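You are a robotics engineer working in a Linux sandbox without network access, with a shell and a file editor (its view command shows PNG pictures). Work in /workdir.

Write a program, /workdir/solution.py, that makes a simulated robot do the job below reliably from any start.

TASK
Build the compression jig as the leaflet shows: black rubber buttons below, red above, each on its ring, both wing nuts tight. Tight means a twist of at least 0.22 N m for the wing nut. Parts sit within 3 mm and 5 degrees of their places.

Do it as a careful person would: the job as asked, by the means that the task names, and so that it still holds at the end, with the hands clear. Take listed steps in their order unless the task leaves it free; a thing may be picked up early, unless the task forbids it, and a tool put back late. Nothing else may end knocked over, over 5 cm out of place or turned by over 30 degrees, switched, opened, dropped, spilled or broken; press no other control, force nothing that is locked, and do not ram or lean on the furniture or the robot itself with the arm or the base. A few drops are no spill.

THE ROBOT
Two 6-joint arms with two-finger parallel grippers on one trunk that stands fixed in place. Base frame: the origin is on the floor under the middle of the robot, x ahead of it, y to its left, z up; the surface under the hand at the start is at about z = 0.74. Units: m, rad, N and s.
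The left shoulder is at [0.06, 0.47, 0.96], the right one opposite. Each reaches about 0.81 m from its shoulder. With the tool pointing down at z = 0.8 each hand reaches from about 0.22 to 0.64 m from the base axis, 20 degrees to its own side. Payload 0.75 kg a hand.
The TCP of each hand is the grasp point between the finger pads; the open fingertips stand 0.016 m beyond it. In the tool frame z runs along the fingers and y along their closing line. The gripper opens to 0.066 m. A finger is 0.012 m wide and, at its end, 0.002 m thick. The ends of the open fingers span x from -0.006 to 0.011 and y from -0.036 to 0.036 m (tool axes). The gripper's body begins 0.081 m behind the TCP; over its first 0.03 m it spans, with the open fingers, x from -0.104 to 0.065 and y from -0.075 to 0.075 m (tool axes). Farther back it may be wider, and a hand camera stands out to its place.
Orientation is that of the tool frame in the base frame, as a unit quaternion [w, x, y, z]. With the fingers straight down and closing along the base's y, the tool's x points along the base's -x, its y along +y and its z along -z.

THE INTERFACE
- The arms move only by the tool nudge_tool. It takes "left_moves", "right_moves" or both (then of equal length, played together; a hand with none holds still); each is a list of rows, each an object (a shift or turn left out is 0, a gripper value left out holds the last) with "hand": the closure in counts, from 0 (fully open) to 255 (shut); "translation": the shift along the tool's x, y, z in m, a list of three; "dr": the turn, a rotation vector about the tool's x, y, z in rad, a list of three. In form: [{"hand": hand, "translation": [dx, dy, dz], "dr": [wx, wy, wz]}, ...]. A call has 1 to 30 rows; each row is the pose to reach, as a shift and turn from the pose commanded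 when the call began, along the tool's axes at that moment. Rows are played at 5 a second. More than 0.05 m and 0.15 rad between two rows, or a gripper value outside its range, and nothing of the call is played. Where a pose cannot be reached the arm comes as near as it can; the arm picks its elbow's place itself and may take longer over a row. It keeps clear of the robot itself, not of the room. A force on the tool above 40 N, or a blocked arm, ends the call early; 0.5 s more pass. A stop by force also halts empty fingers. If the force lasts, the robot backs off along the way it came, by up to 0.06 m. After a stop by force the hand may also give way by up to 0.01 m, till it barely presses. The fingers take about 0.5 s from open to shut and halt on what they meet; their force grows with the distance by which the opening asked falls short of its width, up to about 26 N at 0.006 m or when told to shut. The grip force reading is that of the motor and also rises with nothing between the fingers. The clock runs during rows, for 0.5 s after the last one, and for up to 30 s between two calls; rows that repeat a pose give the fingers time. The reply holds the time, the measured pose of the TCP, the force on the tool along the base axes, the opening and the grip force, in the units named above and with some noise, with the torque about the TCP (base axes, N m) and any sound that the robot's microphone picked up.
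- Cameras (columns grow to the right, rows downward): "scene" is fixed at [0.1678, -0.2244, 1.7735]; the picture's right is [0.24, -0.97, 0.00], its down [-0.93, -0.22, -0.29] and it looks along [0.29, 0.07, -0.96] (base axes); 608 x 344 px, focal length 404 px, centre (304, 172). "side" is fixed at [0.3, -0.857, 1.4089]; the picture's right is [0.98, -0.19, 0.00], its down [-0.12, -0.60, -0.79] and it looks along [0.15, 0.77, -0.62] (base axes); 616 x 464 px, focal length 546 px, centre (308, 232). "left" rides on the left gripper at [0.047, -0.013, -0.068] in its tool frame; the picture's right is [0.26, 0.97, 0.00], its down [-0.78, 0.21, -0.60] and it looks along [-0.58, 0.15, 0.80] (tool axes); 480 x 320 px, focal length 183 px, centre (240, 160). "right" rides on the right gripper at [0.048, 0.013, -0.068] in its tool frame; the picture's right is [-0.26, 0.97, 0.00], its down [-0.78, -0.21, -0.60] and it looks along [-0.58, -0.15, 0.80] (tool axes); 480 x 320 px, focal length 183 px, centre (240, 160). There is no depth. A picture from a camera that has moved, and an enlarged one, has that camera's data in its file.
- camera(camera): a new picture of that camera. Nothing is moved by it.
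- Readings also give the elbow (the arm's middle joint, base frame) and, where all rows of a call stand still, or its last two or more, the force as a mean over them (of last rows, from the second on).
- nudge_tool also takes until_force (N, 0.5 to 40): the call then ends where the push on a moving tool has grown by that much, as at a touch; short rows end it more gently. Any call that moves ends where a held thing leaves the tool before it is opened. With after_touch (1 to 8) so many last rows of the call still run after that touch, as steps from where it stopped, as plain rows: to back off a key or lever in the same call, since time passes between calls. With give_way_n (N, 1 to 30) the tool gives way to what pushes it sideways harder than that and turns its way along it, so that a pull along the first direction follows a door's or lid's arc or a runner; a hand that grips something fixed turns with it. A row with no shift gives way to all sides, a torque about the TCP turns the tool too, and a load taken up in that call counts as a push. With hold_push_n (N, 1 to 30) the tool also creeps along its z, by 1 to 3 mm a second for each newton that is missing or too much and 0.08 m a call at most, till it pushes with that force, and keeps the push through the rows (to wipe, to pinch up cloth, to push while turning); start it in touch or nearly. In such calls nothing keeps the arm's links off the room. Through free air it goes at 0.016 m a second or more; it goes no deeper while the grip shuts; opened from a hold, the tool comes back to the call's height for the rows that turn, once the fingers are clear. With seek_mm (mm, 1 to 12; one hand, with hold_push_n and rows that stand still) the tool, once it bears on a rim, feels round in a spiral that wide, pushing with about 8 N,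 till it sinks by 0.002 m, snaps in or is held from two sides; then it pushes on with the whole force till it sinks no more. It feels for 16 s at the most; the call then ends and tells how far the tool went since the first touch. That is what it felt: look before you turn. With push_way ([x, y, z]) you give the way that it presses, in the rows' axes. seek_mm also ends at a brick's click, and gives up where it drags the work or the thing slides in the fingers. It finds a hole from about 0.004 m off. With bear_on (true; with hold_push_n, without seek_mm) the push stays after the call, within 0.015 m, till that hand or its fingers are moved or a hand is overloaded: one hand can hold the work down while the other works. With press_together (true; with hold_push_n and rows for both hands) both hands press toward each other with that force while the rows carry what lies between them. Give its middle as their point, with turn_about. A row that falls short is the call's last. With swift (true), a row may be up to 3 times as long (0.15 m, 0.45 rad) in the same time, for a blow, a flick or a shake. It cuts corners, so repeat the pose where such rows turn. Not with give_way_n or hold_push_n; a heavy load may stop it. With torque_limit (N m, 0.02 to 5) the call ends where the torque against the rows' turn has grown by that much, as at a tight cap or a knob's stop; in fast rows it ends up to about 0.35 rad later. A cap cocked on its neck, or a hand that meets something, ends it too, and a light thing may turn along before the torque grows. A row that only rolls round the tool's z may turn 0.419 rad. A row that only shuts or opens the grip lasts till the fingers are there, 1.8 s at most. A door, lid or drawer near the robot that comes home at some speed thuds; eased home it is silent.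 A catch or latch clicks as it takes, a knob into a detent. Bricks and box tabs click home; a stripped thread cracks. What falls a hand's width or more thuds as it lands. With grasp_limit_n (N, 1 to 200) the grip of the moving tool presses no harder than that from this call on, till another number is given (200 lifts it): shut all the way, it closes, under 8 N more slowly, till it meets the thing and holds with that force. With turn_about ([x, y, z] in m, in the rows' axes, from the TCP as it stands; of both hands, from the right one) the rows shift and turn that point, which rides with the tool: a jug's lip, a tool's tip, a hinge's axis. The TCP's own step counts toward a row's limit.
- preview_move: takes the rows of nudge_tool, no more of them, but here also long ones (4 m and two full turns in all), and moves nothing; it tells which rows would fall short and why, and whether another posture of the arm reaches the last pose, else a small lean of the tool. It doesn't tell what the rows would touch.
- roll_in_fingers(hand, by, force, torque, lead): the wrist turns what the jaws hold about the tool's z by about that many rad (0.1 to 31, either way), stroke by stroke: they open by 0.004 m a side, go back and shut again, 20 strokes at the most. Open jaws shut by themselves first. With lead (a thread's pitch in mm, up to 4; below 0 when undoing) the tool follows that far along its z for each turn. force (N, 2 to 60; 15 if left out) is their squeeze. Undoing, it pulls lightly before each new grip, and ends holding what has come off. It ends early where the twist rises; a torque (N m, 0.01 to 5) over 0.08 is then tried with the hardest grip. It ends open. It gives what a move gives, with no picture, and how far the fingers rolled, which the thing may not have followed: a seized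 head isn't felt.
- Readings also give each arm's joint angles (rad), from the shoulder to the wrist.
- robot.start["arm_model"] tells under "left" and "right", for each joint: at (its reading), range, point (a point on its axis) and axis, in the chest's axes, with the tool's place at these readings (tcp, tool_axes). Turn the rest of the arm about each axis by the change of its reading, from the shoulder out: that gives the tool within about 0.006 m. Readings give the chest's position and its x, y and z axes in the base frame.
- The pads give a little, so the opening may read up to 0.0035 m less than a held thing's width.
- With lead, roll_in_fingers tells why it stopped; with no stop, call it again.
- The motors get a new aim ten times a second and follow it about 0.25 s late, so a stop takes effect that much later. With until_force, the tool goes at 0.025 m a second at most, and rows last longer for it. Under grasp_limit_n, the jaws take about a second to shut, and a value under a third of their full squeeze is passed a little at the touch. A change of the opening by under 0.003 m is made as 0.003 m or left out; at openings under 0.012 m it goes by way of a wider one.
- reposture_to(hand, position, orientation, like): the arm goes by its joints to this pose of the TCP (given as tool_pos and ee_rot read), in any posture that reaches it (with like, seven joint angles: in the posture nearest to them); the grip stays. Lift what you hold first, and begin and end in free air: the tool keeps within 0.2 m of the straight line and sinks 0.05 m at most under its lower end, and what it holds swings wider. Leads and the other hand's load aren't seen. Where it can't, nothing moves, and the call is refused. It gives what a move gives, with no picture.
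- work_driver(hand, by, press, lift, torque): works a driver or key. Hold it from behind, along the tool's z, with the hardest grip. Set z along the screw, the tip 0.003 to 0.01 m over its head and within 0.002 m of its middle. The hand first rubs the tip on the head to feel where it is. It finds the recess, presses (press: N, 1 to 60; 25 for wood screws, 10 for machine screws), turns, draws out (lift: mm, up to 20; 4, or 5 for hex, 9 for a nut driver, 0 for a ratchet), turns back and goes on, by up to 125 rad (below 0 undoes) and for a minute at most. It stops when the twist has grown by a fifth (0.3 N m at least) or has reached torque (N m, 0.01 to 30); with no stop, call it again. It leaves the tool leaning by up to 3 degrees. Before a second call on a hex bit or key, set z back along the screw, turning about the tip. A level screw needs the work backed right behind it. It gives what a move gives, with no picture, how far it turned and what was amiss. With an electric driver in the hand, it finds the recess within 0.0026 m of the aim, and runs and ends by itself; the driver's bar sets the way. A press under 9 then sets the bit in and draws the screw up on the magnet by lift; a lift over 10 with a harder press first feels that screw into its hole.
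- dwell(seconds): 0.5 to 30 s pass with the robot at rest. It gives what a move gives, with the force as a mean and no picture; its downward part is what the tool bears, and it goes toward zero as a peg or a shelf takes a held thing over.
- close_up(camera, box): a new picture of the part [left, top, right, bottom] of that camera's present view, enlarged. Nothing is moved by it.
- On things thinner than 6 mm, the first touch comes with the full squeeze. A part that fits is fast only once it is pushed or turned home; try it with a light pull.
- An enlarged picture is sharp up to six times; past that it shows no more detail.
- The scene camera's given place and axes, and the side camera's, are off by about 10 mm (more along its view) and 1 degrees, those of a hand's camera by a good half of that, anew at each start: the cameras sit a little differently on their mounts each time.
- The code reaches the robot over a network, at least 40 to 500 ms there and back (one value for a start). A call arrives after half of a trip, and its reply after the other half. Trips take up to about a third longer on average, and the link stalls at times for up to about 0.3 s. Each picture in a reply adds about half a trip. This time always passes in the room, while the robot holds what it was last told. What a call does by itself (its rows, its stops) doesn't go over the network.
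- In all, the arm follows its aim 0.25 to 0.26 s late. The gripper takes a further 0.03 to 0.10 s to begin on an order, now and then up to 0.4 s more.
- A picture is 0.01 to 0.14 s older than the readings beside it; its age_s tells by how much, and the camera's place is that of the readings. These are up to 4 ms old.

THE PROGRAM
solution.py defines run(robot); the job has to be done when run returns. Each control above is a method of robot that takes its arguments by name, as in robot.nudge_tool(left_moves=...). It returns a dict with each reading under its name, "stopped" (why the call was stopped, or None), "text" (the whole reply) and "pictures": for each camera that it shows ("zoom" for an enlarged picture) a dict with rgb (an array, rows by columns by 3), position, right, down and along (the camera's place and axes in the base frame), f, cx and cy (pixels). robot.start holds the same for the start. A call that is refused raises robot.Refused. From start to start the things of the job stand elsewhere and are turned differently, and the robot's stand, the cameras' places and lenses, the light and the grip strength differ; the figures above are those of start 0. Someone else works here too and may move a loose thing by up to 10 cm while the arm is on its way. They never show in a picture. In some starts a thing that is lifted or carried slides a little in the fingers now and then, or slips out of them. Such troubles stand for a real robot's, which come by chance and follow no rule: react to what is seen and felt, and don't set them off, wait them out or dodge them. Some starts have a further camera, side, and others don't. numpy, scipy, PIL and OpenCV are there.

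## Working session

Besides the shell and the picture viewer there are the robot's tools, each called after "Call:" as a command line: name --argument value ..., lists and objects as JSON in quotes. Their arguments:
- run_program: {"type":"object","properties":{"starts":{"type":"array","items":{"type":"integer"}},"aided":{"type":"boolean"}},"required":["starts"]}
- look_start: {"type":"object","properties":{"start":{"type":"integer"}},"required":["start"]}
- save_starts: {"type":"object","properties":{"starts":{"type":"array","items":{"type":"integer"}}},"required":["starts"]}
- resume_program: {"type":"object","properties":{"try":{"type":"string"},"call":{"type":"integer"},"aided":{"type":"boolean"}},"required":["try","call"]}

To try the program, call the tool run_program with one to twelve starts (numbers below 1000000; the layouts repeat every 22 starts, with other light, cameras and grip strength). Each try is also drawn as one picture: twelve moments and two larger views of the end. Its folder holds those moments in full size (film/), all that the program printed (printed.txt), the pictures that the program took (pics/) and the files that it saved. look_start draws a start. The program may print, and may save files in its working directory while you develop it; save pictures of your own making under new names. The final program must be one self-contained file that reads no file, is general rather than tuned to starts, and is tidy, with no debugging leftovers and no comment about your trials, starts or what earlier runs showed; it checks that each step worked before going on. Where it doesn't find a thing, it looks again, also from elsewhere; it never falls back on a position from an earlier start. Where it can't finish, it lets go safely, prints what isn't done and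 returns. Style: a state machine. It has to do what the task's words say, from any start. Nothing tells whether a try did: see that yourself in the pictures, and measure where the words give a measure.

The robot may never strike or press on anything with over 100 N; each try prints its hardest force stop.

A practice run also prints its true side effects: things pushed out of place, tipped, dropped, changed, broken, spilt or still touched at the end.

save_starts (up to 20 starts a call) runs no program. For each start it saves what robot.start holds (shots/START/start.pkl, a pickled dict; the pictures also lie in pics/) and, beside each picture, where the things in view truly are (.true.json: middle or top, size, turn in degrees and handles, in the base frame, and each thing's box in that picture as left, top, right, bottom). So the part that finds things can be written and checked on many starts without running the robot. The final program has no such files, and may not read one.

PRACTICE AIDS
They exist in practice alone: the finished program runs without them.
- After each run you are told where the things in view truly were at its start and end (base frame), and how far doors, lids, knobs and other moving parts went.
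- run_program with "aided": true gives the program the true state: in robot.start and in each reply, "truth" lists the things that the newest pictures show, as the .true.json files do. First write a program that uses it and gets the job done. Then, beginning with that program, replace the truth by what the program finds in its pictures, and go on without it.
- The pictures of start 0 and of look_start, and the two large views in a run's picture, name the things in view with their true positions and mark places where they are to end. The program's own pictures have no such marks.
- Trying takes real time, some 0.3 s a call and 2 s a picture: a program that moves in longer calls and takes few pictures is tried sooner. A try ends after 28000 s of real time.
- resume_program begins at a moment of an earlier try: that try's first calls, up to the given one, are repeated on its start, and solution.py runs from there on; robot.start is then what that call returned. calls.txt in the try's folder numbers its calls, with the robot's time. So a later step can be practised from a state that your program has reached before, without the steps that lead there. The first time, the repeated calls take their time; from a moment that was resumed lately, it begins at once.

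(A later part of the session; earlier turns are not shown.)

```bash
cd /workdir; cat src/80_build.py
```

```text
# ---------------------------------------------------------------- the state machine

PLATE_MASS = 0.5
MOST_SETBACKS = 30
BUTTON_TOLERANCE = 1.6 * MM
SEARCH_SPOTS = [(x, y, 0) for x in (-0.1, 0.1) for y in (-0.3, -0.1, 0.1, 0.3)]
THREAD_START, NEARLY_DOWN, NUT_SEAT = 53 * MM, 47.2 * MM, 45 * MM
CLEAR_OF_WINGS, STROKE_START, STROKE_END, MOST_STROKES = 52 * MM, -PI / 2, PI / 2, 70
TIGHTENING_TORQUE, LEAST_TORQUE, TIGHTENING_ROUNDS = 0.40, 0.28, 2


class Builder:
    """The state machine. Each state does one step, checks it and returns the next state.

    survey -> calibrate -> choose;  choose -> drag | fetch | search | finish;  fetch -> deliver;
    deliver -> set_down | seat;  seat -> screw | inspect;  drag, set_down, screw, inspect -> choose.
    A setback in any state leads to recover and a new survey, and too many of them to give_up.
    """

    def __init__(self, robot):
        self.robot, self.bench = robot, Bench(robot)
        self.arms = [Arm(robot, side) for side in ("left", "right")]
        self.chance = np.random.default_rng(0)
        self.parked, self.calibrated, self.tight = set(), False, []
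        self.route = self.wanted = self.load = self.planned = self.rest = self.pull = self.worker = None
        self.failed_holds = []
        self.setbacks = self.drags = self.repeats = self.searches = self.strokes = 0

    def run(self):
        state = self.survey
        while state:
            try:
                state = state()
            except (Setback, self.robot.Refused) as setback:
                print(f"setback in {state.__name__}: {setback}")
                self.setbacks += 1
                state = self.recover if self.setbacks <= MOST_SETBACKS else self.give_up

    def note(self, trouble):
        """Counts a step that has to be repeated; too many of them for one part are a setback."""
        self.repeats += 1
        if self.repeats % 8 == 0:
            raise Setback(trouble)

    # moving about

    def cloud(self, arm, opening=None):
        carried = [self.load.points()] if self.load and self.load.arm is arm else []
        return np.vstack([finger_points(arm.width), finger_points(opening or arm.width), body_points(arm.side)] + carried)

    def travel(self, arm, goal, opening=None):
        """Takes a hand to a pose over the bench, with the other one out of the way."""
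        for other in self.arms:
            if other is not arm:
                self.park(other)
        self.parked.discard(arm)
        self.fly(arm, goal, opening)

    def fly(self, arm, goal, opening=None):
        relief = self.bench.relief() if self.bench.base else Relief([Thing("beam", pose())])
        speed = dict(pace=0.022, turn=0.11) if self.load and self.load.arm is arm else dict(pace=0.035, turn=0.22)
        arm.travel(goal, relief, self.cloud(arm, opening), (22 if self.calibrated else 50) * MM, opening=opening, **speed)

    def park(self, arm):
        if arm not in self.parked:
            side = -arm.chain.sign
            park = pose([0.22, 0.66 * side, 0.95], spin(2, 50 * DEG * side) @ DOWN)
            if self.load and self.load.arm is arm:
                park[:3, :3] = spin(2, arm.chain.sign * (arm.chain.inverse(park)[0] - arm.q[0])) @ arm.tool[:3, :3]
            self.fly(arm, park)
            self.parked.add(arm)

    def park_both(self):
        for arm in self.arms:
            self.park(arm)

    def nearest_arm(self, place):
        return min(self.arms, key=lambda arm: norm(arm.chain.shoulder - place))

    def rise(self, arm, by, **options):
        goal = shifted(arm.tool, UP * by)
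        arm.go(arm.limited(arm.line(goal)), **options)

    def let_go(self, rise):
        """Opens the fingers just clear of the load and draws them up."""
        arm, grip = self.load.arm, self.load.grip
        self.load, arm.payload = None, 0.0
        arm.play([arm.aim_for(arm.read)] * 3, max(grip.opening, arm.width + 6 * MM))
        self.rise(arm, rise, pace=0.014)

    # looking

    def obstructions(self, arm, tool):
        """What may hide the base from a hand: the parts on it and the hand's load."""
        carried = [(self.load.shape, tool @ self.load.held)] if self.load and self.load.arm is arm else []
        return [(thing.shape, thing.pose) for thing in self.bench.jig()] + carried

    def lookouts(self, arm, tool, opening, seats=()):
        """Poses near this one, and turned like it, from which the base and some seats are seen; the best first."""
        base, view, fingers = self.bench.base, View(arm.wide, pose()), finger_shapes(opening)[1]
        sideways = (0, -55, 55, -90, 90) if self.load and self.load.kind == "plate" else (0, -45, 45)
        shifts = np.array([(x, y, z) for x in range(-80, 81, 40) for y in sideways for z in (0, 30)]) * MM
        tools = shifted(np.tile(tool, (len(shifts), 1, 1)), shifts @ base.pose[:3, :3].T)
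        clear = self.bench.relief().clearance(carry(tools, self.cloud(arm, opening)), coarse=True) > 8 * MM
        ranked = []
        for k in np.flatnonzero(arm.reaches(arm.chain.inverse(tools)) & clear):
            view.camera, view.blockers = tools[k] @ arm.mount, [(fingers, tools[k])]
            others = self.obstructions(arm, tools[k])
            points = view.outline(base.shape, base.pose, others, gap=0)[0]
            stud_tops = len(set(np.sign(points[points[:, 2] > (STUD_TOP - 2) * MM, 0])))
            extent = np.ptp(points[:, 0]) if len(points) else 0
            shares = [view.share_seen(seat.shape, base.pose @ seat.pose, others) for seat in seats]
            ranked.append((len(points) / 250 + 0.15 * stud_tops + 3 * extent - 2.5 * norm(shifts[k])
                           + 1.5 * min(shares, default=0), k))
        return [tools[k] for _, k in sorted(ranked, reverse=True)] or [tool]

    def sight_base(self, arm, moved=0.0):
        """The pose of the base as this hand sees it; moved is how far it may have gone since it was last seen."""
        base, others = self.bench.base, self.obstructions(arm, arm.tool)
        view = arm.look(carry(base.pose, UP * 20 * MM), 0.1)
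        fit = best_fit(view, base.shape, [base.pose], 5 * MM, [1.5 * MM] * 3 + [0.25 * DEG] * 3, others, base.pose,
                       (6, 4, 3, 2, 2), tries=1, level=True)
        if moved or fit.trust < 0.7:
            reach = max(moved, 10 * MM)
            guesses = [twisted(base.pose, np.r_[0, 0, 0, 0, 0, k * reach / 0.4]) for k in sorted(range(-5, 6), key=abs)]
            wider = best_fit(view, base.shape, guesses, reach, [6 * MM, 6 * MM, 1.5 * MM, 0.4 * DEG, 0.4 * DEG, 0.1], others)
            fit = wider if moved or wider.evidence > fit.evidence + 0.1 * fit.count else fit
        if fit.trust < 0.5 or abs(fit.pose[2, 3] - BASE_TOP) > 7 * MM:
            raise Setback("the base is not where it was")
        base.pose = on_board(fit.pose)
        return fit.pose

    def sight_loose(self, arm, thing, again):
        """Updates the pose of a loose part from the hand camera, which may have seen it before.

        Returns how sure that pose is: nothing if the part is not there.
        """
        large = thing.kind == "plate"
        view = arm.look(thing.place, thing.shape.radius + 16 * MM)
        others = [(t.shape, t.pose) for t in [self.bench.base] + self.bench.jig() + self.bench.loose
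                  if t is not thing and norm(t.place - thing.place) < 0.2]
        others += [] if large else self.bench.see_rim(view, thing.place, others)
        ground, reaches = self.bench.ground(), (10, 6, 4, 3, 2)
        found = [locate(view, thing.kind, thing.place, (20 if large else 14) * MM, ground, others, reaches)]
        _, fit = found[0]
        if fit and norm(fit.pose[:3, 3] - thing.place) > 3 * MM:
            found.append(locate(view, thing.kind, fit.pose[:3, 3], 6 * MM, ground, others, reaches))
        if again:
            spread = [2 * MM, 2 * MM, MM, 0.06, 0.06, 0.06]
            fit = best_fit(view, thing.shape, [thing.pose], 6 * MM, spread, others, thing.pose, tries=2, level=True)
            found.append((fit.trust + 0.12 - discolouring(view, thing.kind, fit.pose, others), fit))
        _, fit = max(found, key=lambda entry: entry[0])
        fit = fit and fit.shaken()
        if not fit or fit.trust - discolouring(view, thing.kind, fit.pose, others) < 0.55:
            return 0.0
        corners, ray = carry(fit.pose, thing.shape.corners), fit.pose[:3, 3] - view.eye
        sunk = np.clip(np.quantile(ground.under(corners) - corners[:, 2], 0.9) - MM, 0, 4 * MM)
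        thing.pose = shifted(fit.pose, sunk * ray / ray[2] * (thing.kind == "nut"))
        return fit.trust * min(view.share_seen(thing.shape, fit.pose, others) + 0.4 + large, 1)

    def sight_seated(self, arm, base, seat):
        """The part that is on or near a seat, or None if none is to be seen there."""
        view = arm.look(carry(base, seat.place), seat.shape.radius + 10 * MM)
        others = [(s.shape, base @ s.pose) for s in self.bench.built if s is not seat] + [(SHAPES["base"], base)]
        guesses = [base @ seat.pose @ pose(R=R) for R in (headings(12, 180) if seat.kind == "nut" else [np.eye(3)])]
        spread = [4 * MM, 4 * MM, (0.3 if seat.kind in BUTTONS else 1.5) * MM, DEG, DEG, 0.2]
        fit = best_fit(view, seat.shape, guesses, (7 if seat.kind in BUTTONS else 2) * MM, spread, others, level=True)
        return Thing(seat.kind, fit.pose) if fit.trust > 0.55 else None

    def sight_stack(self, arm, base, seat):
        """The pose of the base, told from the top plate that hides it; it may have turned with the nut on this seat."""
        plate, stud = [s for s in self.bench.built if s.kind == "plate"][-1], pose(seat.place)
        view = arm.look(carry(base, seat.place * [0.6, 1, 0.8]), 70 * MM)
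        guesses = [base @ stud @ pose(R=R) @ inv(stud) @ plate.pose for R in spin(2, np.arange(0, -19, -3) * DEG)]
        others = [(s.shape, base @ s.pose) for s in self.bench.built if s.kind in ("washer", "nut")]
        fit = best_fit(view, plate.shape, guesses, 8 * MM, [3 * MM, 3 * MM, 1.5 * MM, 0.3 * DEG, 0.3 * DEG, 0.1], others,
                       tries=4, level=True)
        if fit.trust < 0.5:
            raise Setback("the stack is not where it was")
        base = fit.pose @ inv(plate.pose)
        self.bench.base.pose = on_board(base)
        return base

    def sight_nut(self, arm, base, seat):
        """The pose of a nut on its stud; its seat is updated with the height and turn that are seen."""
        guess = base @ seat.pose
        view = arm.look(guess[:3, 3], 28 * MM)
        turns = np.r_[0, -12, 12, -24, 24, 40:141:15] * DEG
        guesses = [guess @ pose(UP * rise * MM, R) for rise in (0, -4, -8) for R in spin(2, turns)]
        fit = best_fit(view, seat.shape, guesses, 4 * MM, [2 * MM, 2 * MM, 3 * MM, DEG, DEG, 0.3],
                       [(SHAPES["base"], base)], reaches=(10, 6, 4, 3, 2))
        if fit.trust < 0.45:
            raise Setback("the nut is not to be seen on its stud")
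        turn = spin(2, yaw_of(inv(base) @ fit.pose))
        nut = pose(fit.pose[:3, 3], base[:3, :3] @ turn)
        stud = max((Fit([(view, SHAPES["stud"], [(seat.shape, nut)])], nut @ pose(UP * rise * MM),
                        [0.2 * MM, 0.2 * MM, MM, 1e-3, 1e-3, 1e-3], reaches=(3, 2, 2)) for rise in np.arange(1.5, 14)),
                   key=lambda fit: fit.trust)
        height = STUD_TOP * MM - (inv(nut) @ stud.pose)[2, 3] if stud.trust > 0.65 else (inv(base) @ nut)[2, 3]
        seat.pose = pose([*seat.place[:2], height], turn)
        return nut

    def slack_nuts(self):
        """The nuts that are still to be tightened in this round."""
        rounds = len(self.tight) // 2
        return [seat for seat in self.bench.built
                if seat.kind == "nut" and self.tight.count(seat) == rounds < TIGHTENING_ROUNDS]

    # states

    def survey(self):
        self.park_both()
        self.bench.survey(self.load)
        if not self.calibrated:
            return self.calibrate
        if not self.load:
            return self.choose
        goal = self.route.goal if self.route.goal is None else self.bench.base.pose @ self.bench.open_seats()[0].pose
        self.route = Route(self.arms, self.bench, self.load.kind, goal, self.chance)
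        return self.deliver

    def calibrate(self):
        calibration = Calibration(self.arms, self.bench.base.pose)
        for arm in self.arms:
            tried, mounted = [], False
            while len(calibration.readings(arm)) < 6:
                if len(tried) == 12:
                    raise Setback(f"the {arm.side} hand does not see the base")
                self.travel(arm, calibration.next_view(arm, self.bench.relief(), tried))
                tried.append(arm.q)
                mounted = mounted or fit_mount(arm)
                if mounted:
                    calibration.add_view(arm)
                    self.bench.register(calibration.base)
        self.calibrated = True
        return self.choose

    def choose(self):
        """Decides what comes next: sliding the base within reach, clearing its way, or the next part."""
        seats = self.bench.open_seats()
        if not seats and self.slack_nuts():
            return self.screw
        if not seats:
            return self.finish
        site = Site(self.arms, self.bench)
        if site.shortfall(site.start) > (8 * MM if self.bench.built or self.drags > 4 else 0) and self.drags < 9:
            return self.plan_drag(site)
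        kind, goal = seats[0].kind, self.bench.base.pose @ seats[0].pose
        strays = [thing for thing in self.bench.loose if thing.corners[:, 2].min() > BASE_TOP - 3 * MM
                  and Site.gaps(site.start, np.r_[thing.place[:2], 0][None])[0] == 0]
        if strays:
            self.wanted = [min(strays, key=lambda thing: norm(thing.place - goal[:3, 3]))]
            goal = goal if self.wanted[0].kind == kind else None
        else:
            self.wanted = [thing for thing in self.bench.loose if thing.kind == kind]
        if not self.wanted:
            return self.search
        self.route = Route(self.arms, self.bench, self.wanted[0].kind, goal, self.chance, ignore=self.wanted)
        return self.fetch

    def plan_drag(self, site):
        for ends, shifts, states in site.plans(self.chance):
            hold = site.stud_hold(self.arms, ends[0], shifts[0])
            self.wanted = site.in_the_way(states)[:1]
            if self.wanted:
                self.route = Route(self.arms, self.bench, self.wanted[0].kind, None, self.chance,
                                   [Thing("base", base_at(state)) for state in states])
                if np.isfinite(self.route.pick(self.wanted[0])[0]):
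                    return self.fetch
            elif hold:
                self.pull = (*hold, ends[0], shifts[0])
                return self.drag
        self.drags += 1
        raise Setback("no way is found to slide the base within reach")

    def drag(self):
        """Takes the base by a stud and slides it over the board."""
        arm, tool, end, shift = self.pull
        base, stud = self.bench.base, [end * STUD_X * MM, 0, 0]
        self.drags += 1
        expected = carry(base.pose, stud)
        self.travel(arm, shifted(tool, UP * 75 * MM), STUD_GRIP.opening)
        self.sight_base(arm)
        tool = shifted(tool, carry(base.pose, stud) - expected)
        arm.settle(shifted(tool, UP * 75 * MM), within=2.5 * MM, height=6 * MM)
        arm.move(tool, pace=0.014)
        arm.settle(tool, within=1.5 * MM, height=3 * MM)
        if not 3 * MM < arm.shut(STUD_GRIP.force) < 12 * MM:
            raise Setback("the stud is not between the fingers")
        start = arm.tool
        arm.follow(arm.limited(arm.line(shifted(start, np.r_[shift + 5 * MM * unit(shift), 0]))), pace=0.006, free=False)
        arm.play([arm.aim_for(arm.read)] * 2)
        arm.grip(STUD_GRIP.opening)
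        state = state_of(base.pose)
        base.pose = base_at(dragged(state, end, (arm.tool - start)[:2, 3], Site.TRAILS[0]))
        self.rise(arm, 75 * MM, pace=0.014)
        self.sight_base(arm, 40 * MM)
        return self.choose

    def fetch(self):
        """Looks at a wanted part from close by, and from elsewhere if that leaves doubt, and picks it up."""
        seen, sure, vantages = None, 1.0, 0
        for _ in range(8):
            plans = [(*self.route.pick(thing, self.failed_holds, seen), thing) for thing in self.wanted]
            cost, arm, grip, tool, thing = min(plans, key=lambda plan: plan[0])
            if np.isfinite(cost) and sure and (vantages or sure > 0.7 and lean_of(tool) < 37 * DEG):
                step = difference(hover(tool), arm.tool)
                if seen is arm and norm(step[:3]) < 20 * MM and norm(step[3:]) < 22 * DEG:
                    break
                self.travel(arm, hover(tool), grip.opening)
            elif vantages < 1 + bool(seen):
                arm, vantages = arm or self.nearest_arm(thing.place), vantages + 1
                views = viewpoints(arm, thing.place, self.bench.relief(), 25 * MM)
                if not len(views):
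                    raise Setback(f"the {thing.kind} is out of reach")
                self.travel(arm, views[self.chance.integers(min(len(views), 10 * vantages))], FULL_OPENING)
            else:
                self.bench.decoys.append(thing.place.copy())
                raise Setback(f"no way is found to pick up the {thing.kind}" if sure else f"the {thing.kind} is not there")
            sure, self.wanted = self.sight_loose(arm, thing, seen is not None), [thing]
            seen = arm if sure else seen
        else:
            raise Setback(f"no way is found to pick up the {thing.kind}")
        self.failed_holds.append(tool)
        self.take(arm, grip, tool, thing)
        self.failed_holds.pop()
        return self.deliver

    def take(self, arm, grip, tool, thing):
        over = thing.corners[:, 2].max() + 4 * MM - carry(tool, grip.fingers)[:, 2].min()
        arm.move(shifted(tool, UP * over), pace=0.014, opening=grip.opening)
        arm.settle(shifted(tool, UP * over), within=1.2 * MM, height=3 * MM)
        low = shifted(tool, -UP * grip.press)
        arm.move(low, pace=0.006, free=False)
        arm.settle(low, within=1.3 * MM, height=1.0 * MM + grip.press / 2, tries=2, free=False)
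        if arm.miss(tool, FINGERTIP)[2] > 1.5 * MM - grip.press / 2:
            arm.nudge(shifted(low, -UP * MM), FINGERTIP, SHORT_REACH, free=False)
        if arm.miss(tool, FINGERTIP)[2] > 3.5 * MM:
            raise Setback(f"the fingers do not get down to the {thing.kind}")
        arm.shut(grip.force)
        load = Load(arm, grip, thing)
        if not load.is_held():
            raise Setback(f"the fingers have missed the {thing.kind}")
        self.load, arm.payload = load, PLATE_MASS * (thing.kind == "plate")
        self.bench.loose.remove(thing)
        self.rise(arm, 35 * MM, pace=0.01)
        load.sight()

    def deliver(self):
        """Decides whether the load goes to its seat, or down on the board to be gripped anew."""
        load = self.load
        self.planned, self.rest = self.route.put(load.arm, load.grip, load.held, load.doubts < 3)
        return self.seat if self.rest is None else self.set_down

    def set_down(self):
        load, arm = self.load, self.load.arm
        self.travel(arm, shifted(self.planned, UP * 30 * MM))
        load.sight()
        part = self.planned @ load.held
        lowest = min(carry(part, load.shape.corners)[:, 2].min(), carry(self.planned, load.grip.fingers)[:, 2].min())
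        tool = shifted(self.planned, np.r_[(self.rest - part)[:2, 3], BOARD_TOP - lowest])
        arm.move(shifted(tool, UP * 6 * MM), pace=0.012)
        arm.move(shifted(tool, -UP * MM), pace=0.003, free=False)
        if arm.miss(tool, FINGERTIP)[2] > 1.5 * MM:
            arm.nudge(shifted(tool, -UP * MM), FINGERTIP, SHORT_REACH, free=False)
        thing = Thing(load.kind, pose([*load.pose[:2, 3], self.rest[2, 3]], self.rest[:3, :3]))
        self.bench.loose.append(thing)
        self.let_go(HOVER)
        self.note(f"the {thing.kind} does not come to lie as it should")
        if self.route.goal is None:
            return self.choose
        self.wanted = [thing]
        return self.fetch

    def seat(self):
        """Brings the load over its seat, and sets it on its ring or slips it down its stud."""
        load, arm, seat = self.load, self.load.arm, self.bench.open_seats()[0]
        clear = 12 * MM if seat.kind in BUTTONS else STUD_TOP * MM - seat.corners[:, 2].min()
        self.travel(arm, self.lookouts(arm, shifted(self.planned, UP * (clear + 22 * MM)), arm.width)[0])
        seen = load.sight(self.bench.base)
        seating = Seating(load, self.sight_base(arm), seat, self.planned)
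        if not seen or norm(difference(seating.tool(0), self.planned)[3:]) > 12 * DEG:
            load.doubts += 1
            return self.deliver
        if norm(seating.miss()[:2]) > 8 * MM:
            self.travel(arm, seating.tool(clear + 12 * MM))
        if seat.kind in BUTTONS:
            seating.set_on_ring()
        else:
            seating.slip_on(clear)
            seating.slide_down((THREAD_START - NUT_SEAT) * (seat.kind == "nut"))
        if seat.kind == "nut":
            seat.pose = pose(seat.place + UP * seating.miss()[2], spin(2, yaw_of(inv(seating.base) @ load.pose)))
        self.let_go(max(BASE_TOP + (STUD_TOP + 14) * MM - carry(arm.tool, FINGERTIP)[2], 35 * MM))
        self.bench.built.append(seat)
        self.worker = arm
        return self.inspect

    def inspect(self):
        """Checks the part that was set last, and its neighbours if it is a button; strays count as loose again."""
        arm, bench, last = self.worker, self.bench, self.bench.built[-1]
        unseen = [seat for seat in bench.built if seat.kind == last.kind] if last.kind in BUTTONS else [last]
        tried = []
        while unseen and len(tried) < 3:
            lookouts = self.lookouts(arm, arm.tool, FULL_OPENING, unseen)
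            tried.append(next((T for T in lookouts if all(norm(T - t) > 35 * MM for t in tried)), lookouts[0]))
            self.travel(arm, tried[-1], FULL_OPENING)
            base = self.sight_base(arm)
            for seat, thing in [(seat, self.sight_seated(arm, base, seat)) for seat in unseen]:
                if thing:
                    unseen.remove(seat)
                    if seat.kind in BUTTONS and norm((carry(inv(base), thing.place) - seat.place)[:2]) > BUTTON_TOLERANCE:
                        bench.built.remove(seat)
                        bench.loose.append(thing)
        if unseen:
            bench.built = [seat for seat in bench.built if seat not in unseen]
            raise Setback(f"the {last.kind} is not to be seen on its seat")
        self.repeats = 0
        return self.choose

    def screw(self):
        """Turns the higher nut by half turns. Near their seats the two take turns, so that the plates stay level."""
        seat, *others = sorted(self.slack_nuts(), key=lambda seat: -seat.place[2])
        hub, base = GRIPS["nut"][0], self.bench.base.pose

        def hold(arm, nut):
            """The grip on the hub from which the wrist has half a turn before it."""
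            tools = hub.candidates(nut[None], np.zeros(1))[0]
            return tools[abs(arm.chain.sign * arm.chain.inverse(tools)[:, 5] - STROKE_START).argmin()]

        arm = self.nearest_arm(carry(base, seat.place))
        self.travel(arm, shifted(hold(arm, base @ seat.pose), UP * 32 * MM), CLEAR_OF_WINGS)
        base = self.sight_stack(arm, base, seat)
        nut = self.sight_nut(arm, base, seat)
        arm.move(hold(arm, nut), pace=0.008)
        while self.strokes < MOST_STROKES:
            self.strokes += 1
            nut = self.sight_nut(arm, base, seat)
            base = shifted(base, nut[:3, 3] - carry(base, seat.place))
            height = seat.corners[:, 2].min()
            arm.settle(hold(arm, nut), within=0.8 * MM, height=1.2 * MM, tries=3)
            if not -5 * MM < arm.shut(hub.force) - hub.width < 3 * MM:
                raise Setback("the hub of the nut is not between the fingers")
            arm.nudge(shifted(arm.tool, -UP * 0.8 * MM), FINGERTIP, SHORT_REACH, free=False)
            start = arm.tool
            step = PI if height > NEARLY_DOWN else 6 * DEG if seat in self.tight else 18 * DEG
            tight, base = self.stroke(arm, step, base, seat)
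            turned = (yaw_of(start) - yaw_of(arm.tool)) % (2 * PI)
            seat.pose = seat.pose @ pose(-UP * THREAD_PITCH * turned / (2 * PI), spin(2, -turned))
            arm.play([arm.aim_for(arm.read)] * 3, CLEAR_OF_WINGS)
            if tight or height < NEARLY_DOWN and any(other.place[2] > seat.place[2] for other in others):
                self.rise(arm, 35 * MM, pace=0.014)
                if tight and height > NUT_SEAT + 3 * MM:
                    raise Setback("the nut jams before it is down")
                self.tight += [seat] * tight
                return self.choose
            arm.roll(arm.chain.sign * (arm.chain.inverse(hold(arm, base @ seat.pose))[5] - arm.q[5]))
        return self.give_up

    def stroke(self, arm, step, base, seat):
        """Turns the held nut step by step, in small steps once it resists.

        Returns whether it has come tight, and the pose of the base, which turns along under too much twist.
        """
        twists, strained, heading, tight = [0.0] * 5, 0, yaw_of(base), False
        while not tight and STROKE_END - arm.chain.sign * arm.q[5] > 3 * DEG:
            resisting = max(twists[-3:]) > 0.12
            arm.roll(3 * DEG if resisting else min(step, STROKE_END - arm.chain.sign * arm.q[5]))
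            twists.append(arm.reading("wrist_torque")[2] - np.median(arm.free_twists))
            if not resisting and twists[-1] < 0.12:
                arm.free_twists.append(arm.reading("wrist_torque")[2])
            tight = np.mean(twists[-3:]) > TIGHTENING_TORQUE
            strained += twists[-1] > 0.15
            if tight or strained == 4:
                strained, base = 0, self.sight_stack(arm, base, seat)
                if not tight and wrap(heading - yaw_of(base)) > 5 * DEG:
                    if np.mean(twists[-4:]) < LEAST_TORQUE:
                        raise Setback("the base turns before the nut is tight")
                    tight = True
        return bool(tight), base

    def search(self):
        """Looks over the board with a hand camera, a few places at a time, for a part that has not been found."""
        kind, views = self.bench.open_seats()[0].kind, []
        spots = [self.bench.base.place, *carry(self.bench.board.pose, SEARCH_SPOTS)]
        for _ in range(3):
            spot = spots[self.searches % len(spots)]
            self.searches += 1
            arm = self.nearest_arm(spot)
            for tool in viewpoints(arm, spot, self.bench.relief(), 30 * MM)[:1]:
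                self.travel(arm, tool, FULL_OPENING)
                views.append(arm.look(spot, 0.3))
        self.park_both()
        self.bench.survey(None, views)
        if not any(thing.kind == kind for thing in self.bench.loose):
            raise Setback(f"a {kind} is not to be found")
        return self.choose

    def recover(self):
        """Gets both hands clear, keeping a load that is still held."""
        if self.load and not self.load.is_held():
            self.load.arm.payload, self.load = 0.0, None
        for arm in self.arms:
            if arm not in self.parked:
                if not (self.load and self.load.arm is arm):
                    arm.grip(max(arm.opening, arm.width + 10 * MM))
                self.rise(arm, np.clip(0.87 - arm.tool[2, 3], 5 * MM, 90 * MM), pace=0.012)
        return self.survey

    def finish(self):
        self.park_both()
        print("the jig is built and both wing nuts are tight")

    def give_up(self):
        """Puts down what is held, gets the hands clear and tells what is left undone."""
        for step in (self.recover, self.unload, self.recover, self.park_both):
            try:
                step()
            except (Setback, self.robot.Refused) as setback:
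                print(f"setback in giving up: {setback}")
        undone = [f"set a {seat.kind}" for seat in self.bench.open_seats()]
        print("not done:", ", ".join(undone + ["tighten a nut"] * (2 - len(set(self.tight)))))

    def unload(self):
        if self.load:
            self.route = Route(self.arms, self.bench, self.load.kind, None, self.chance)
            self.deliver()()


def run(robot):
    Builder(robot).run()
```

```bash
cd /workdir; cat src/10_geometry.py src/20_arm.py src/40_parts.py
```

```text
"""Builds the compression jig with two arms; see Builder for the state machine."""
import cv2
import numpy as np
from scipy.optimize import least_squares
from scipy.spatial import ConvexHull
from scipy.spatial.transform import Rotation

PI = np.pi
MM = 0.001
DEG = PI / 180
UP = np.array([0.0, 0.0, 1.0])
inv = np.linalg.inv
norm = np.linalg.norm


class Setback(Exception):
    """A step did not work out; the state machine recovers and looks again."""


# ---------------------------------------------------------------- geometry

def spin(axis, angle):
    """Rotations about the x, y or z axis (0, 1, 2); angle may be an array."""
    angle = np.asarray(angle, float)
    i, j = (axis + 1) % 3, (axis + 2) % 3
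    R = np.zeros(angle.shape + (3, 3))
    R[..., axis, axis] = 1
    R[..., i, i] = R[..., j, j] = np.cos(angle)
    R[..., j, i] = np.sin(angle)
    R[..., i, j] = -np.sin(angle)
    return R


def rot_exp(vector):
    return Rotation.from_rotvec(vector).as_matrix()


def rot_log(R):
    return Rotation.from_matrix(R).as_rotvec()


def pose(place=(0, 0, 0), R=np.eye(3)):
    """Homogeneous poses; place and R may be stacks."""
    place, R = np.asarray(place, float), np.asarray(R, float)
    T = np.zeros(np.broadcast_shapes(place.shape[:-1], R.shape[:-2]) + (4, 4))
    T[..., :3, :3] = R
    T[..., :3, 3] = place
    T[..., 3, 3] = 1
    return T


def carry(T, points):
    """The points of a frame T, seen from the frame that T is given in."""
    return np.asarray(points, float) @ np.swapaxes(T[..., :3, :3], -1, -2) + (
        T[:3, 3] if T.ndim == 2 else T[..., None, :3, 3])


def shifted(T, shift):
    moved = T.copy()
    moved[..., :3, 3] += shift
    return moved


def twisted(T, step):
    """T shifted by step[:3] and turned by step[3:] about its own origin."""
    return pose(T[:3, 3] + step[:3], rot_exp(step[3:]) @ T[:3, :3])


def difference(A, B):
    """The step that twisted() needs to make A out of B."""
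    return np.r_[A[:3, 3] - B[:3, 3], rot_log(A[:3, :3] @ B[:3, :3].T)]


def unit(v):
    return v / (norm(v, axis=-1, keepdims=True) + 1e-12)


def wrap(angle, period=2 * PI):
    return (angle + period / 2) % period - period / 2


def yaw_of(T):
    return np.arctan2(T[..., 1, 0], T[..., 0, 0])


def lean_of(T):
    """The angle between the z axis of T and the vertical, either way up."""
    return np.arccos(np.minimum(abs(T[..., 2, 2]), 1))


def levelled(T):
    """T turned the shortest way to where its z axis is vertical."""
    axis = T[:3, 2] * np.sign(T[2, 2] + 1e-9)
    return twisted(T, np.r_[0, 0, 0, unit(np.cross(axis, UP)) * lean_of(T)])


def proper(R):
    U, _, V = np.linalg.svd(R)
    return U @ V


def jacobian(function, x, step=1e-6):
    value = function(x)
    return value, np.array([(function(x + e * step) - value) / step for e in np.eye(len(x))]).T


# ---------------------------------------------------------------- the arms

UPPER_ARM, ELBOW_BEND, FOREARM, HAND_LENGTH = 0.30585, 0.19596, 0.300, 0.19975
LEAST_BEND = 0.16
FLANGE = spin(1, PI / 2)
DOWN = np.diag([-1.0, 1.0, -1.0])
JOINT_LOW = np.array([-2.9, -1.7, 0.12, -2.9, 0.20, -2.95])
JOINT_HIGH = np.array([2.9, 1.21, 2.9, 2.9, 2.10, 2.95])
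WRIST, SHORT_REACH = [3, 4, 5], [1, 3, 4, 5]
FULL_OPENING = 0.066
FINGERTIP = np.array([3.4, 0, 15.05]) * MM
NOMINAL_MOUNT = {
    "left": pose([47.6 * MM, -12.6 * MM, -68.5 * MM],
                 proper([[.2563, -.7759, -.5765], [.9666, .2059, .1526], [0, -.5963, .8027]])),
    "right": pose([47.4 * MM, 12.7 * MM, -67.4 * MM],
                  proper([[-.2563, -.7757, -.5767], [.9666, -.2056, -.1530], [0, -.5967, .8025]]))}


class Chain:
    """Kinematics of one arm; joint vectors and poses may be stacks."""

    def __init__(self, side):
        self.sign = 1 if side == "right" else -1
        self.shoulder = np.array([0.06, -0.47 * self.sign, 0.96])

    def links(self, q):
        """Elbow, wrist centre and tool pose."""
        q, s = np.asarray(q, float), self.sign
        heading = spin(2, s * q[..., 0])
        elbow = self.shoulder + UPPER_ARM * (heading @ spin(1, q[..., 1] + ELBOW_BEND))[..., 2]
        forearm = heading @ spin(1, q[..., 1] + q[..., 2] - PI / 2)
        wrist = elbow + FOREARM * forearm[..., 0]
        R = forearm @ spin(0, s * q[..., 3]) @ spin(1, q[..., 4]) @ spin(0, s * q[..., 5]) @ FLANGE
        return elbow, wrist, pose(wrist + HAND_LENGTH * R[..., 2], R)

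    def forward(self, q):
        return self.links(q)[2]

    def inverse(self, T):
        """Joints for a tool pose, elbow up; for a pose out of reach, those that come nearest."""
        s = self.sign
        w = T[..., :3, 3] - HAND_LENGTH * T[..., :3, 2] - self.shoulder
        d = norm(w, axis=-1)
        heading = np.arctan2(w[..., 1], w[..., 0])
        rise = np.arcsin(w[..., 2] / d)
        d = np.minimum(d, (UPPER_ARM + FOREARM) * np.cos(LEAST_BEND / 2 - 0.005))
        upper = np.arccos(np.clip((UPPER_ARM ** 2 + d * d - FOREARM ** 2) / (2 * UPPER_ARM * d), -1, 1))
        lower = np.arccos(np.clip((FOREARM ** 2 + d * d - UPPER_ARM ** 2) / (2 * FOREARM * d), -1, 1))
        lift, pitch = PI / 2 - rise - upper - ELBOW_BEND, lower - rise
        M = np.swapaxes(spin(2, heading) @ spin(1, pitch), -1, -2) @ T[..., :3, :3] @ FLANGE.T
        return np.stack([s * heading, lift, pitch + PI / 2 - lift,
                         s * np.arctan2(M[..., 1, 0], -M[..., 2, 0]),
                         np.arccos(np.clip(M[..., 0, 0], -1, 1)),
                         s * np.arctan2(M[..., 0, 1], M[..., 0, 2])], -1)

    def weight_torques(self, q, payload):
        """Roughly the torque (N m) that gravity puts on each joint."""
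        elbow, wrist, tool = self.links(q + np.vstack([np.zeros(6), 1e-5 * np.eye(6)]))
        hand = tool[:, 2] @ [-0.01, 0, -0.12, 1]
        energy = 9.81 * (0.85 * elbow[:, 2] + 0.44 * wrist[:, 2] + 0.72 * hand + payload * tool[:, 2, 3])
        return (energy[0] - energy[1:]) / 1e-5


class Slack:
    """Learns how far each soft joint rests from its aim: offset, sag under load and friction."""

    def __init__(self):
        self.state = np.array([[0, 0, 6], [0, 2.6, 15], [0, 3.8, 7.5], [0, 24, 3], [0, 14, 2], [0, 0, 3]]) * 1e-3
        spread = np.array([[2, 0, 3], [3, 1, 5], [3, 1, 3], [3, 20, 2], [3, 20, 2], [3, 0, 2]]) * 1e-3
        self.covariance = np.array([np.diag(s ** 2) for s in spread])

    @staticmethod
    def terms(torques, way):
        return np.c_[np.ones(6), torques, -way]

    def lag(self, torques, way):
        return (self.state * self.terms(torques, way)).sum(1)

    def learn(self, torques, way, lag, joints, drift):
        for j, h in zip(np.flatnonzero(joints), self.terms(torques, way)[joints]):
            P = self.covariance[j] + np.diag([drift ** 2, 1e-9, 1e-8])
            gain = P @ h / (h @ P @ h + 0.002 ** 2)
            self.state[j] += gain * np.clip(lag[j] - h @ self.state[j], -0.012, 0.012)
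            self.covariance[j] = P - np.outer(gain, h @ P)


class Arm:
    """One arm. Its public poses and joints are true ones: readings plus calibrated offsets."""

    def __init__(self, robot, side):
        self.robot, self.side, self.chain, self.slack = robot, side, Chain(side), Slack()
        self.offsets = np.zeros(6)
        self.mount = NOMINAL_MOUNT[side].copy()
        self.opening, self.payload, self.free_twists = FULL_OPENING, 0.0, [0.15]
        self.wide = robot.camera(camera=side)["pictures"][side]
        self.take(robot.start)
        self.aim = self.read.copy()
        self.aim_known = False

    # readings

    def take(self, reply):
        """Fuses the coarse joint readings with the finer reading of the tool's place."""
        self.reply = reply
        w, x, y, z = self.reading("ee_rot")
        tool = pose(self.reading("tool_pos"), Rotation.from_quat([x, y, z, w]).as_matrix())
        joints = self.reading("joint angles")[[0, 1, 3, 4, 5, 6]]
        weights = np.array([5, 5, 5, 1, 1, 1])
        miss, J = jacobian(lambda q: difference(self.chain.forward(q), tool) * weights, joints)
        self.read = joints - np.linalg.solve(J.T @ J + np.eye(6), J.T @ miss)

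    def reading(self, name):
        return np.array(self.reply[f"{self.side}_{name}"], float)

    @property
    def q(self):
        return self.read + self.offsets

    @property
    def tool(self):
        return self.chain.forward(self.q)

    @property
    def width(self):
        return float(self.reading("grip_width"))

    def reaches(self, q, margin=0.0):
        read = q - self.offsets
        stretched = q[..., 2] < ELBOW_BEND + LEAST_BEND + margin
        return ((read > JOINT_LOW) & (read < JOINT_HIGH)).all(-1) & ~stretched

    # motion

    def play(self, aims, opening=None, **options):
        """Sends joint aims as rows; returns why the robot stopped early, if it did."""
        if opening is not None:
            self.opening = float(np.clip(opening, 0, FULL_OPENING))
        counts = int(round(255 * (1 - self.opening / FULL_OPENING)))
        for first in range(0, len(aims), 30):
            batch = np.array(aims[first:first + 30])
            steps = inv(self.chain.forward(self.aim)) @ self.chain.forward(batch)
            rows = [{"translation": S[:3, 3].tolist(), "dr": rot_log(S[:3, :3]).tolist(), "hand": counts}
                    for S in steps]
            self.take(self.robot.nudge_tool(**{f"{self.side}_moves": rows}, **options))
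            self.aim = batch[-1]
            if self.reply["stopped"]:
                self.aim, self.aim_known = self.read.copy(), False
                return self.reply["stopped"]
        return None

    def aim_for(self, read, way=np.zeros(6)):
        """The aim under which the joints come to these readings when they move that way."""
        return read - self.slack.lag(self.chain.weight_torques(read, self.payload), way)

    def spaced(self, waypoints, pace, turn):
        """Joint rows from here through the waypoints, eased at both ends."""
        knots = np.vstack([self.q, waypoints])
        dense = np.vstack([np.linspace(a, b, 8, endpoint=False) for a, b in zip(knots, knots[1:])] + [knots[-1]])
        tools = self.chain.forward(dense)
        shifts = norm(np.diff(tools[:, :3, 3], axis=0), axis=1)
        turns = norm(rot_log(np.swapaxes(tools[:-1, :3, :3], 1, 2) @ tools[1:, :3, :3]), axis=1)
        length = np.r_[0, np.cumsum(np.maximum(shifts / pace, turns / turn) + 1e-9)]
        count = int(length[-1] + 0.6) + 1
        steps = np.ones(count)
        steps[-1] = 0.4
        marks = np.cumsum(steps) / steps.sum() * length[-1]
        return np.array([np.interp(marks, length, dense[:, j]) for j in range(6)]).T

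    def follow(self, waypoints, pace=0.03, turn=0.11, opening=None, free=True, relax=True, **options):
        """Moves through joint waypoints, leading each joint by its sag and friction."""
        start = self.read
        path = self.spaced(waypoints, pace, turn) - self.offsets
        way, aims = np.zeros(6), []
        for before, after in zip(np.vstack([start, path]), path):
            way = np.where(abs(after - before) > 1e-4, np.sign(after - before), way)
            if not aims:
                aims.append(self.aim_for(before, 0.7 * way))
            aims.append(self.aim_for(after, way))
        push = aims[-1]
        aims.append(push)
        if relax:
            aims.append(self.aim_for(path[-1]))
        known = self.aim_known
        if turn > 0.12:
            options["swift"] = True
        stopped = self.play(self.bridged(aims, turn + 0.03), opening, **options)
        blocked = (self.tool - self.chain.forward(path[-1] + self.offsets))[2, 3] > 5 * MM and self.tool[2, 3] < 0.84
        if free and not stopped and not blocked:
            last = path[-1] - np.vstack([start, path])[max(len(path) - 3, 0)]
            moved = (last * way > 0.002) & ((self.read - start) * way > 0.001) | (last * way > 0.01)
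            if known:
                drift = 0.0004 + 0.002 * min(norm(self.read - start), 1)
                self.slack.learn(self.chain.weight_torques(path[-1], self.payload), way, self.read - push, moved, drift)
            else:
                self.aim = self.aim + (self.read - path[-1]) * moved
        return stopped

    def bridged(self, aims, turn):
        """The aims, with rows added wherever a step would be too long for the robot."""
        rows, before = [], self.aim
        for aim in aims:
            step = difference(self.chain.forward(aim), self.chain.forward(before))
            count = int(max(norm(step[:3]) / 0.046, norm(step[3:]) / turn)) + 1
            rows += list(np.linspace(before, aim, count + 1)[1:])
            before = aim
        return rows

    def line(self, goal, start=None):
        """Joint waypoints for a straight move of the tool."""
        start = self.tool if start is None else start
        step = difference(goal, start)
        count = int(max(norm(step[:3]) / 0.02, norm(step[3:]) / 0.2)) + 1
        return self.chain.inverse(np.array([twisted(start, step * k / count) for k in range(1, count + 1)]))

    def move(self, goal, **options):
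        path = self.line(goal)
        if norm(difference(self.chain.forward(self.limited(path[-1])), goal)[:3]) > 12 * MM:
            raise Setback(f"the {self.side} arm cannot reach its goal")
        self.go(self.limited(path), **options)

    def limited(self, q):
        """The joints q, unwound to the side where the arm is now and kept within their ranges."""
        path = np.unwrap(np.vstack([self.q, q]), axis=0)[1:].reshape(np.shape(q))
        return np.clip(path - self.offsets, JOINT_LOW - 0.08, JOINT_HIGH + 0.08 * (np.arange(6) != 1)) + self.offsets

    def go(self, waypoints, **options):
        """Like follow, for moves that nothing should stop."""
        stopped = self.follow(waypoints, **options)
        if stopped:
            raise Setback(f"the {self.side} arm was stopped: {stopped}")

    def travel(self, goal, relief, cloud, margin, **options):
        """Goes along a line in joint space, raised so that a cloud of points on the hand clears the relief."""
        if not self.aim_known:
            self.repose(self.q)
        end = self.chain.inverse(goal)
        line = np.linspace(self.q, end, int(abs(end - self.q).max() / 0.03) + 3)
        tools = self.chain.forward(line)
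        points = carry(tools, cloud)
        clear = relief.clearance(points, coarse=True)
        near_ends = [max(clear[k], 4 * MM) + norm(points - points[k], axis=-1).max(1) / 3 for k in (0, -1)]
        lift = np.maximum(np.minimum(margin, np.minimum(*near_ends)) - clear, 0)
        way = np.r_[0, np.cumsum(norm(np.diff(points, axis=0), axis=-1).max(1))]
        lift = (lift - np.maximum(abs(way - way[:, None]) - 25 * MM, 0)).max(1)
        lift = np.minimum(np.maximum.accumulate(lift), np.maximum.accumulate(lift[::-1])[::-1])
        raised = line + wrap(self.chain.inverse(shifted(tools, lift[:, None] * UP)) - line)
        self.go(self.limited(np.vstack([raised, end])), **options)

    def repose(self, q):
        """Goes to the joints q by the robot's own move, after which the aim is known exactly."""
        aim = self.aim_for(q - self.offsets)
        T = self.chain.forward(aim)
        x, y, z, w = Rotation.from_matrix(T[:3, :3]).as_quat().tolist()
        self.take(self.robot.reposture_to(hand=self.side, position=T[:3, 3].tolist(), orientation=[w, x, y, z],
                                          like=np.insert(aim, 2, 0).tolist()))
        self.aim, self.aim_known = aim, not self.reply["stopped"]

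    def miss(self, goal, point, q=None):
        """How far a point of the tool is from where the goal puts it, and the turn that is left."""
        tool = self.chain.forward(self.q if q is None else q)
        return difference(tool @ pose(point), goal @ pose(point))

    def nudge(self, goal, point, joints, **options):
        """A small move with few joints: the sticky ones stay, at the price of a little lean."""
        weights = np.array([1, 1, 0.3, 0.004, 0.004, 0.07])
        q, chosen = self.q.copy(), np.eye(6)[joints]
        for _ in range(2):
            miss, J = jacobian(lambda x: self.miss(goal, point, q + x @ chosen) * weights, np.zeros(len(joints)))
            q -= np.linalg.solve(J.T @ J + 1e-7 * np.eye(len(joints)), J.T @ miss) @ chosen
        self.go([self.limited(q)], **options)

    def settle(self, goal, point=FINGERTIP, within=0.5 * MM, height=1.5 * MM, tries=6, **options):
        """Brings a point of the tool to where the goal puts it; the wrist does the last bit."""
        for _ in range(tries):
            miss = self.miss(goal, point)
            if norm(miss[:2]) > 3 * MM or norm(miss[3:5]) > 1.5 * DEG:
                self.move(goal, **options)
            elif abs(miss[2]) > height:
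                self.nudge(goal, point, SHORT_REACH, **options)
            elif norm(miss[:2]) > within or abs(miss[5]) > within / 0.1:
                self.nudge(shifted(goal, UP * miss[2]), point, WRIST, **options)
            else:
                break

    def roll(self, angle):
        """Turns the hand clockwise, seen from behind, with the last joint alone."""
        angles = np.linspace(0, self.chain.sign * angle, int(abs(angle) / 0.33) + 2)[1:]
        stopped = self.play(self.aim + np.outer(angles, np.eye(6)[5]), swift=True)
        if stopped:
            raise Setback(f"the {self.side} hand was stopped: {stopped}")

    def grip(self, opening, rows=3, **options):
        self.play([self.aim] * rows, opening, **options)
        return self.width

    def shut(self, force):
        """Shuts the fingers with this force, and returns their opening once they have come to rest."""
        width = self.grip(0, 1, grasp_limit_n=force)
        for _ in range(4):
            if width - self.grip(0, 1) < 0.4 * MM:
                break
            width = self.width
        return self.width

    # pictures

    def look(self, point, radius, tool=None):
        """A picture from the hand camera, enlarged round a ball, in the frame where the tool has this pose."""
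        tool = self.tool if tool is None else tool
        box = zoom_box(self.wide, carry(inv(tool @ self.mount), point), radius)
        picture = self.robot.close_up(camera=self.side, box=box)["pictures"]["zoom"]
        return View(picture, tool @ self.mount, [(finger_shapes(self.width)[1], tool)])


# ---------------------------------------------------------------- the parts (sizes in mm)

TABLE, BOARD_TOP = 0.740, 0.752
BASE_TOP = BOARD_TOP + 12 * MM
STUD_X, STUD_TOP, RING_X = 70, 65, 36
STUDS, RINGS = (-STUD_X, STUD_X), (-RING_X, 0, RING_X)
THREAD_PITCH = 1.25 * MM
WING = np.array([[6, -8.7], [14.7, -6], [20, 1], [18.9, 8.5], [12.3, 8.5], [6.2, -1]])
BOARD_HALF = np.array([160, 350]) * MM
BEAM_FRONT, PEG_HEIGHT = 0.195, 8 * MM


def wing(side):
    return Block(*[np.c_[side * WING[:, 0], [y] * 6, WING[:, 1]] for y in (-1.85, 1.85)])


SHAPES = {
    "base": Shape([Block.box(189, 69.5, -11.9, 0)] + [Drum(3.95, 0, STUD_TOP - 1.1, x) for x in STUDS],
                  [((x, 0, 0), 15.6, 1) for x in RINGS] + [((x, 0, STUD_TOP), 3, 0) for x in STUDS]),
    "stud": Shape([Drum(3.95, -12, -1.1)], [((0, 0, 0), 3, 0)]),
    "plate": Shape([Block.box(169.3, 49.5, -4, 4)],
                   [((x, 0, 4), 15.6, 1) for x in RINGS] + [((x, 0, 4), 4.7, 0) for x in STUDS]),
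    "spacer": Shape([Drum(10.9, -4.8, 4.8, bore=4.9)]),
    "washer": Shape([Drum(11.5, -2, 2, bore=4.4)]),
    "black": Shape([Drum(14.4, -6, 6)]),
    "red": Shape([Drum(14.4, -6, 6)]),
    "nut": Shape([Drum(8, -10, 0, bore=4.4), wing(1), wing(-1)]),
    "board": Shape([Block.box(*2 * BOARD_HALF / MM, -12, 0)]),
    "rim": Shape([Block.box(2, 160, -12, 0.7, middle=-0.7)]),
    "risers": Shape([Block.box(160, 44, -10, 0)]),
    "peg": Shape([Drum(9, -PEG_HEIGHT / MM, 0)]),
    "leaflet": Shape([Block.box(140 - x, 440, 0, 2.3 * x + 9, middle=70 + x / 2) for x in range(0, 124, 4)]),
    "beam": Shape([Block.box(2 * BEAM_FRONT / MM, 1220, 0, 850)])}
BOARD_RIM = Shape([], lines=SHAPES["board"].solids[0].lines[4:8])
RIM_LINES = [Shape([], lines=[np.array([[0, -60, z], [0, 60, z]]) * MM for z in levels]) for levels in ((0,), (0, -12))]
STANDS = {"plate": "risers", "washer": "peg"}

# The leaflet's steps: the part, where along the base it goes, and how high its underside then is.
LAYERS = (("spacer", STUDS, 0), ("black", RINGS, 0), ("plate", (0,), 12.5),
          ("spacer", STUDS, 20.5), ("red", RINGS, 20.5), ("plate", (0,), 33),
          ("washer", STUDS, 41), ("nut", STUDS, 45))
BUTTONS = ("black", "red")


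class Thing:
    """Something on the bench, or, with its pose given in the base's frame, a seat of the jig."""

    def __init__(self, kind, T):
        self.kind, self.shape, self.pose = kind, SHAPES[kind], T

    @property
    def place(self):
        return self.pose[:3, 3]

    @property
    def corners(self):
        return carry(self.pose, self.shape.corners)


def laid(kind, R, place, level):
    """The pose with the orientation R in which a part touches a level surface at this place."""
    return pose([place[0], place[1], level - (SHAPES[kind].corners @ R[2]).min()], R)


def leaflet_seats():
    return [Thing(kind, laid(kind, np.eye(3), (x * MM, 0), level * MM)) for kind, row, level in LAYERS for x in row]


class Relief:
    """Height maps of some things, a millimetre to the cell: a fine one, and a coarse one with wide margins."""

    CORNER, SIZE = np.array([-0.1, -0.9]), np.array([1200, 1800])

    def __init__(self, things):
        self.fine, self.coarse = np.full((2, *self.SIZE), TABLE, np.float32)
        solids = [carry(thing.pose, solid.corners) for thing in things for solid in thing.shape.solids]
        for corners in sorted(solids, key=lambda corners: corners[:, 2].max()):
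            hull = cv2.convexHull(self.cells(corners)[:, ::-1].astype(np.int32))
            for heights, margin in ((self.fine, 1), (self.coarse, 8)):
                cv2.fillConvexPoly(heights, hull, corners[:, 2].max())
                cv2.polylines(heights, [hull], True, corners[:, 2].max(), 2 * margin)

    def cells(self, points):
        return np.clip(((points[..., :2] - self.CORNER) / MM + 0.5).astype(int), 0, self.SIZE - 1)

    def under(self, points, coarse=False):
        cells = self.cells(points)
        return (self.coarse if coarse else self.fine)[cells[..., 0], cells[..., 1]].astype(float)

    def clearance(self, points, coarse=False):
        return (points[..., 2] - self.under(points, coarse)).min(-1)
```

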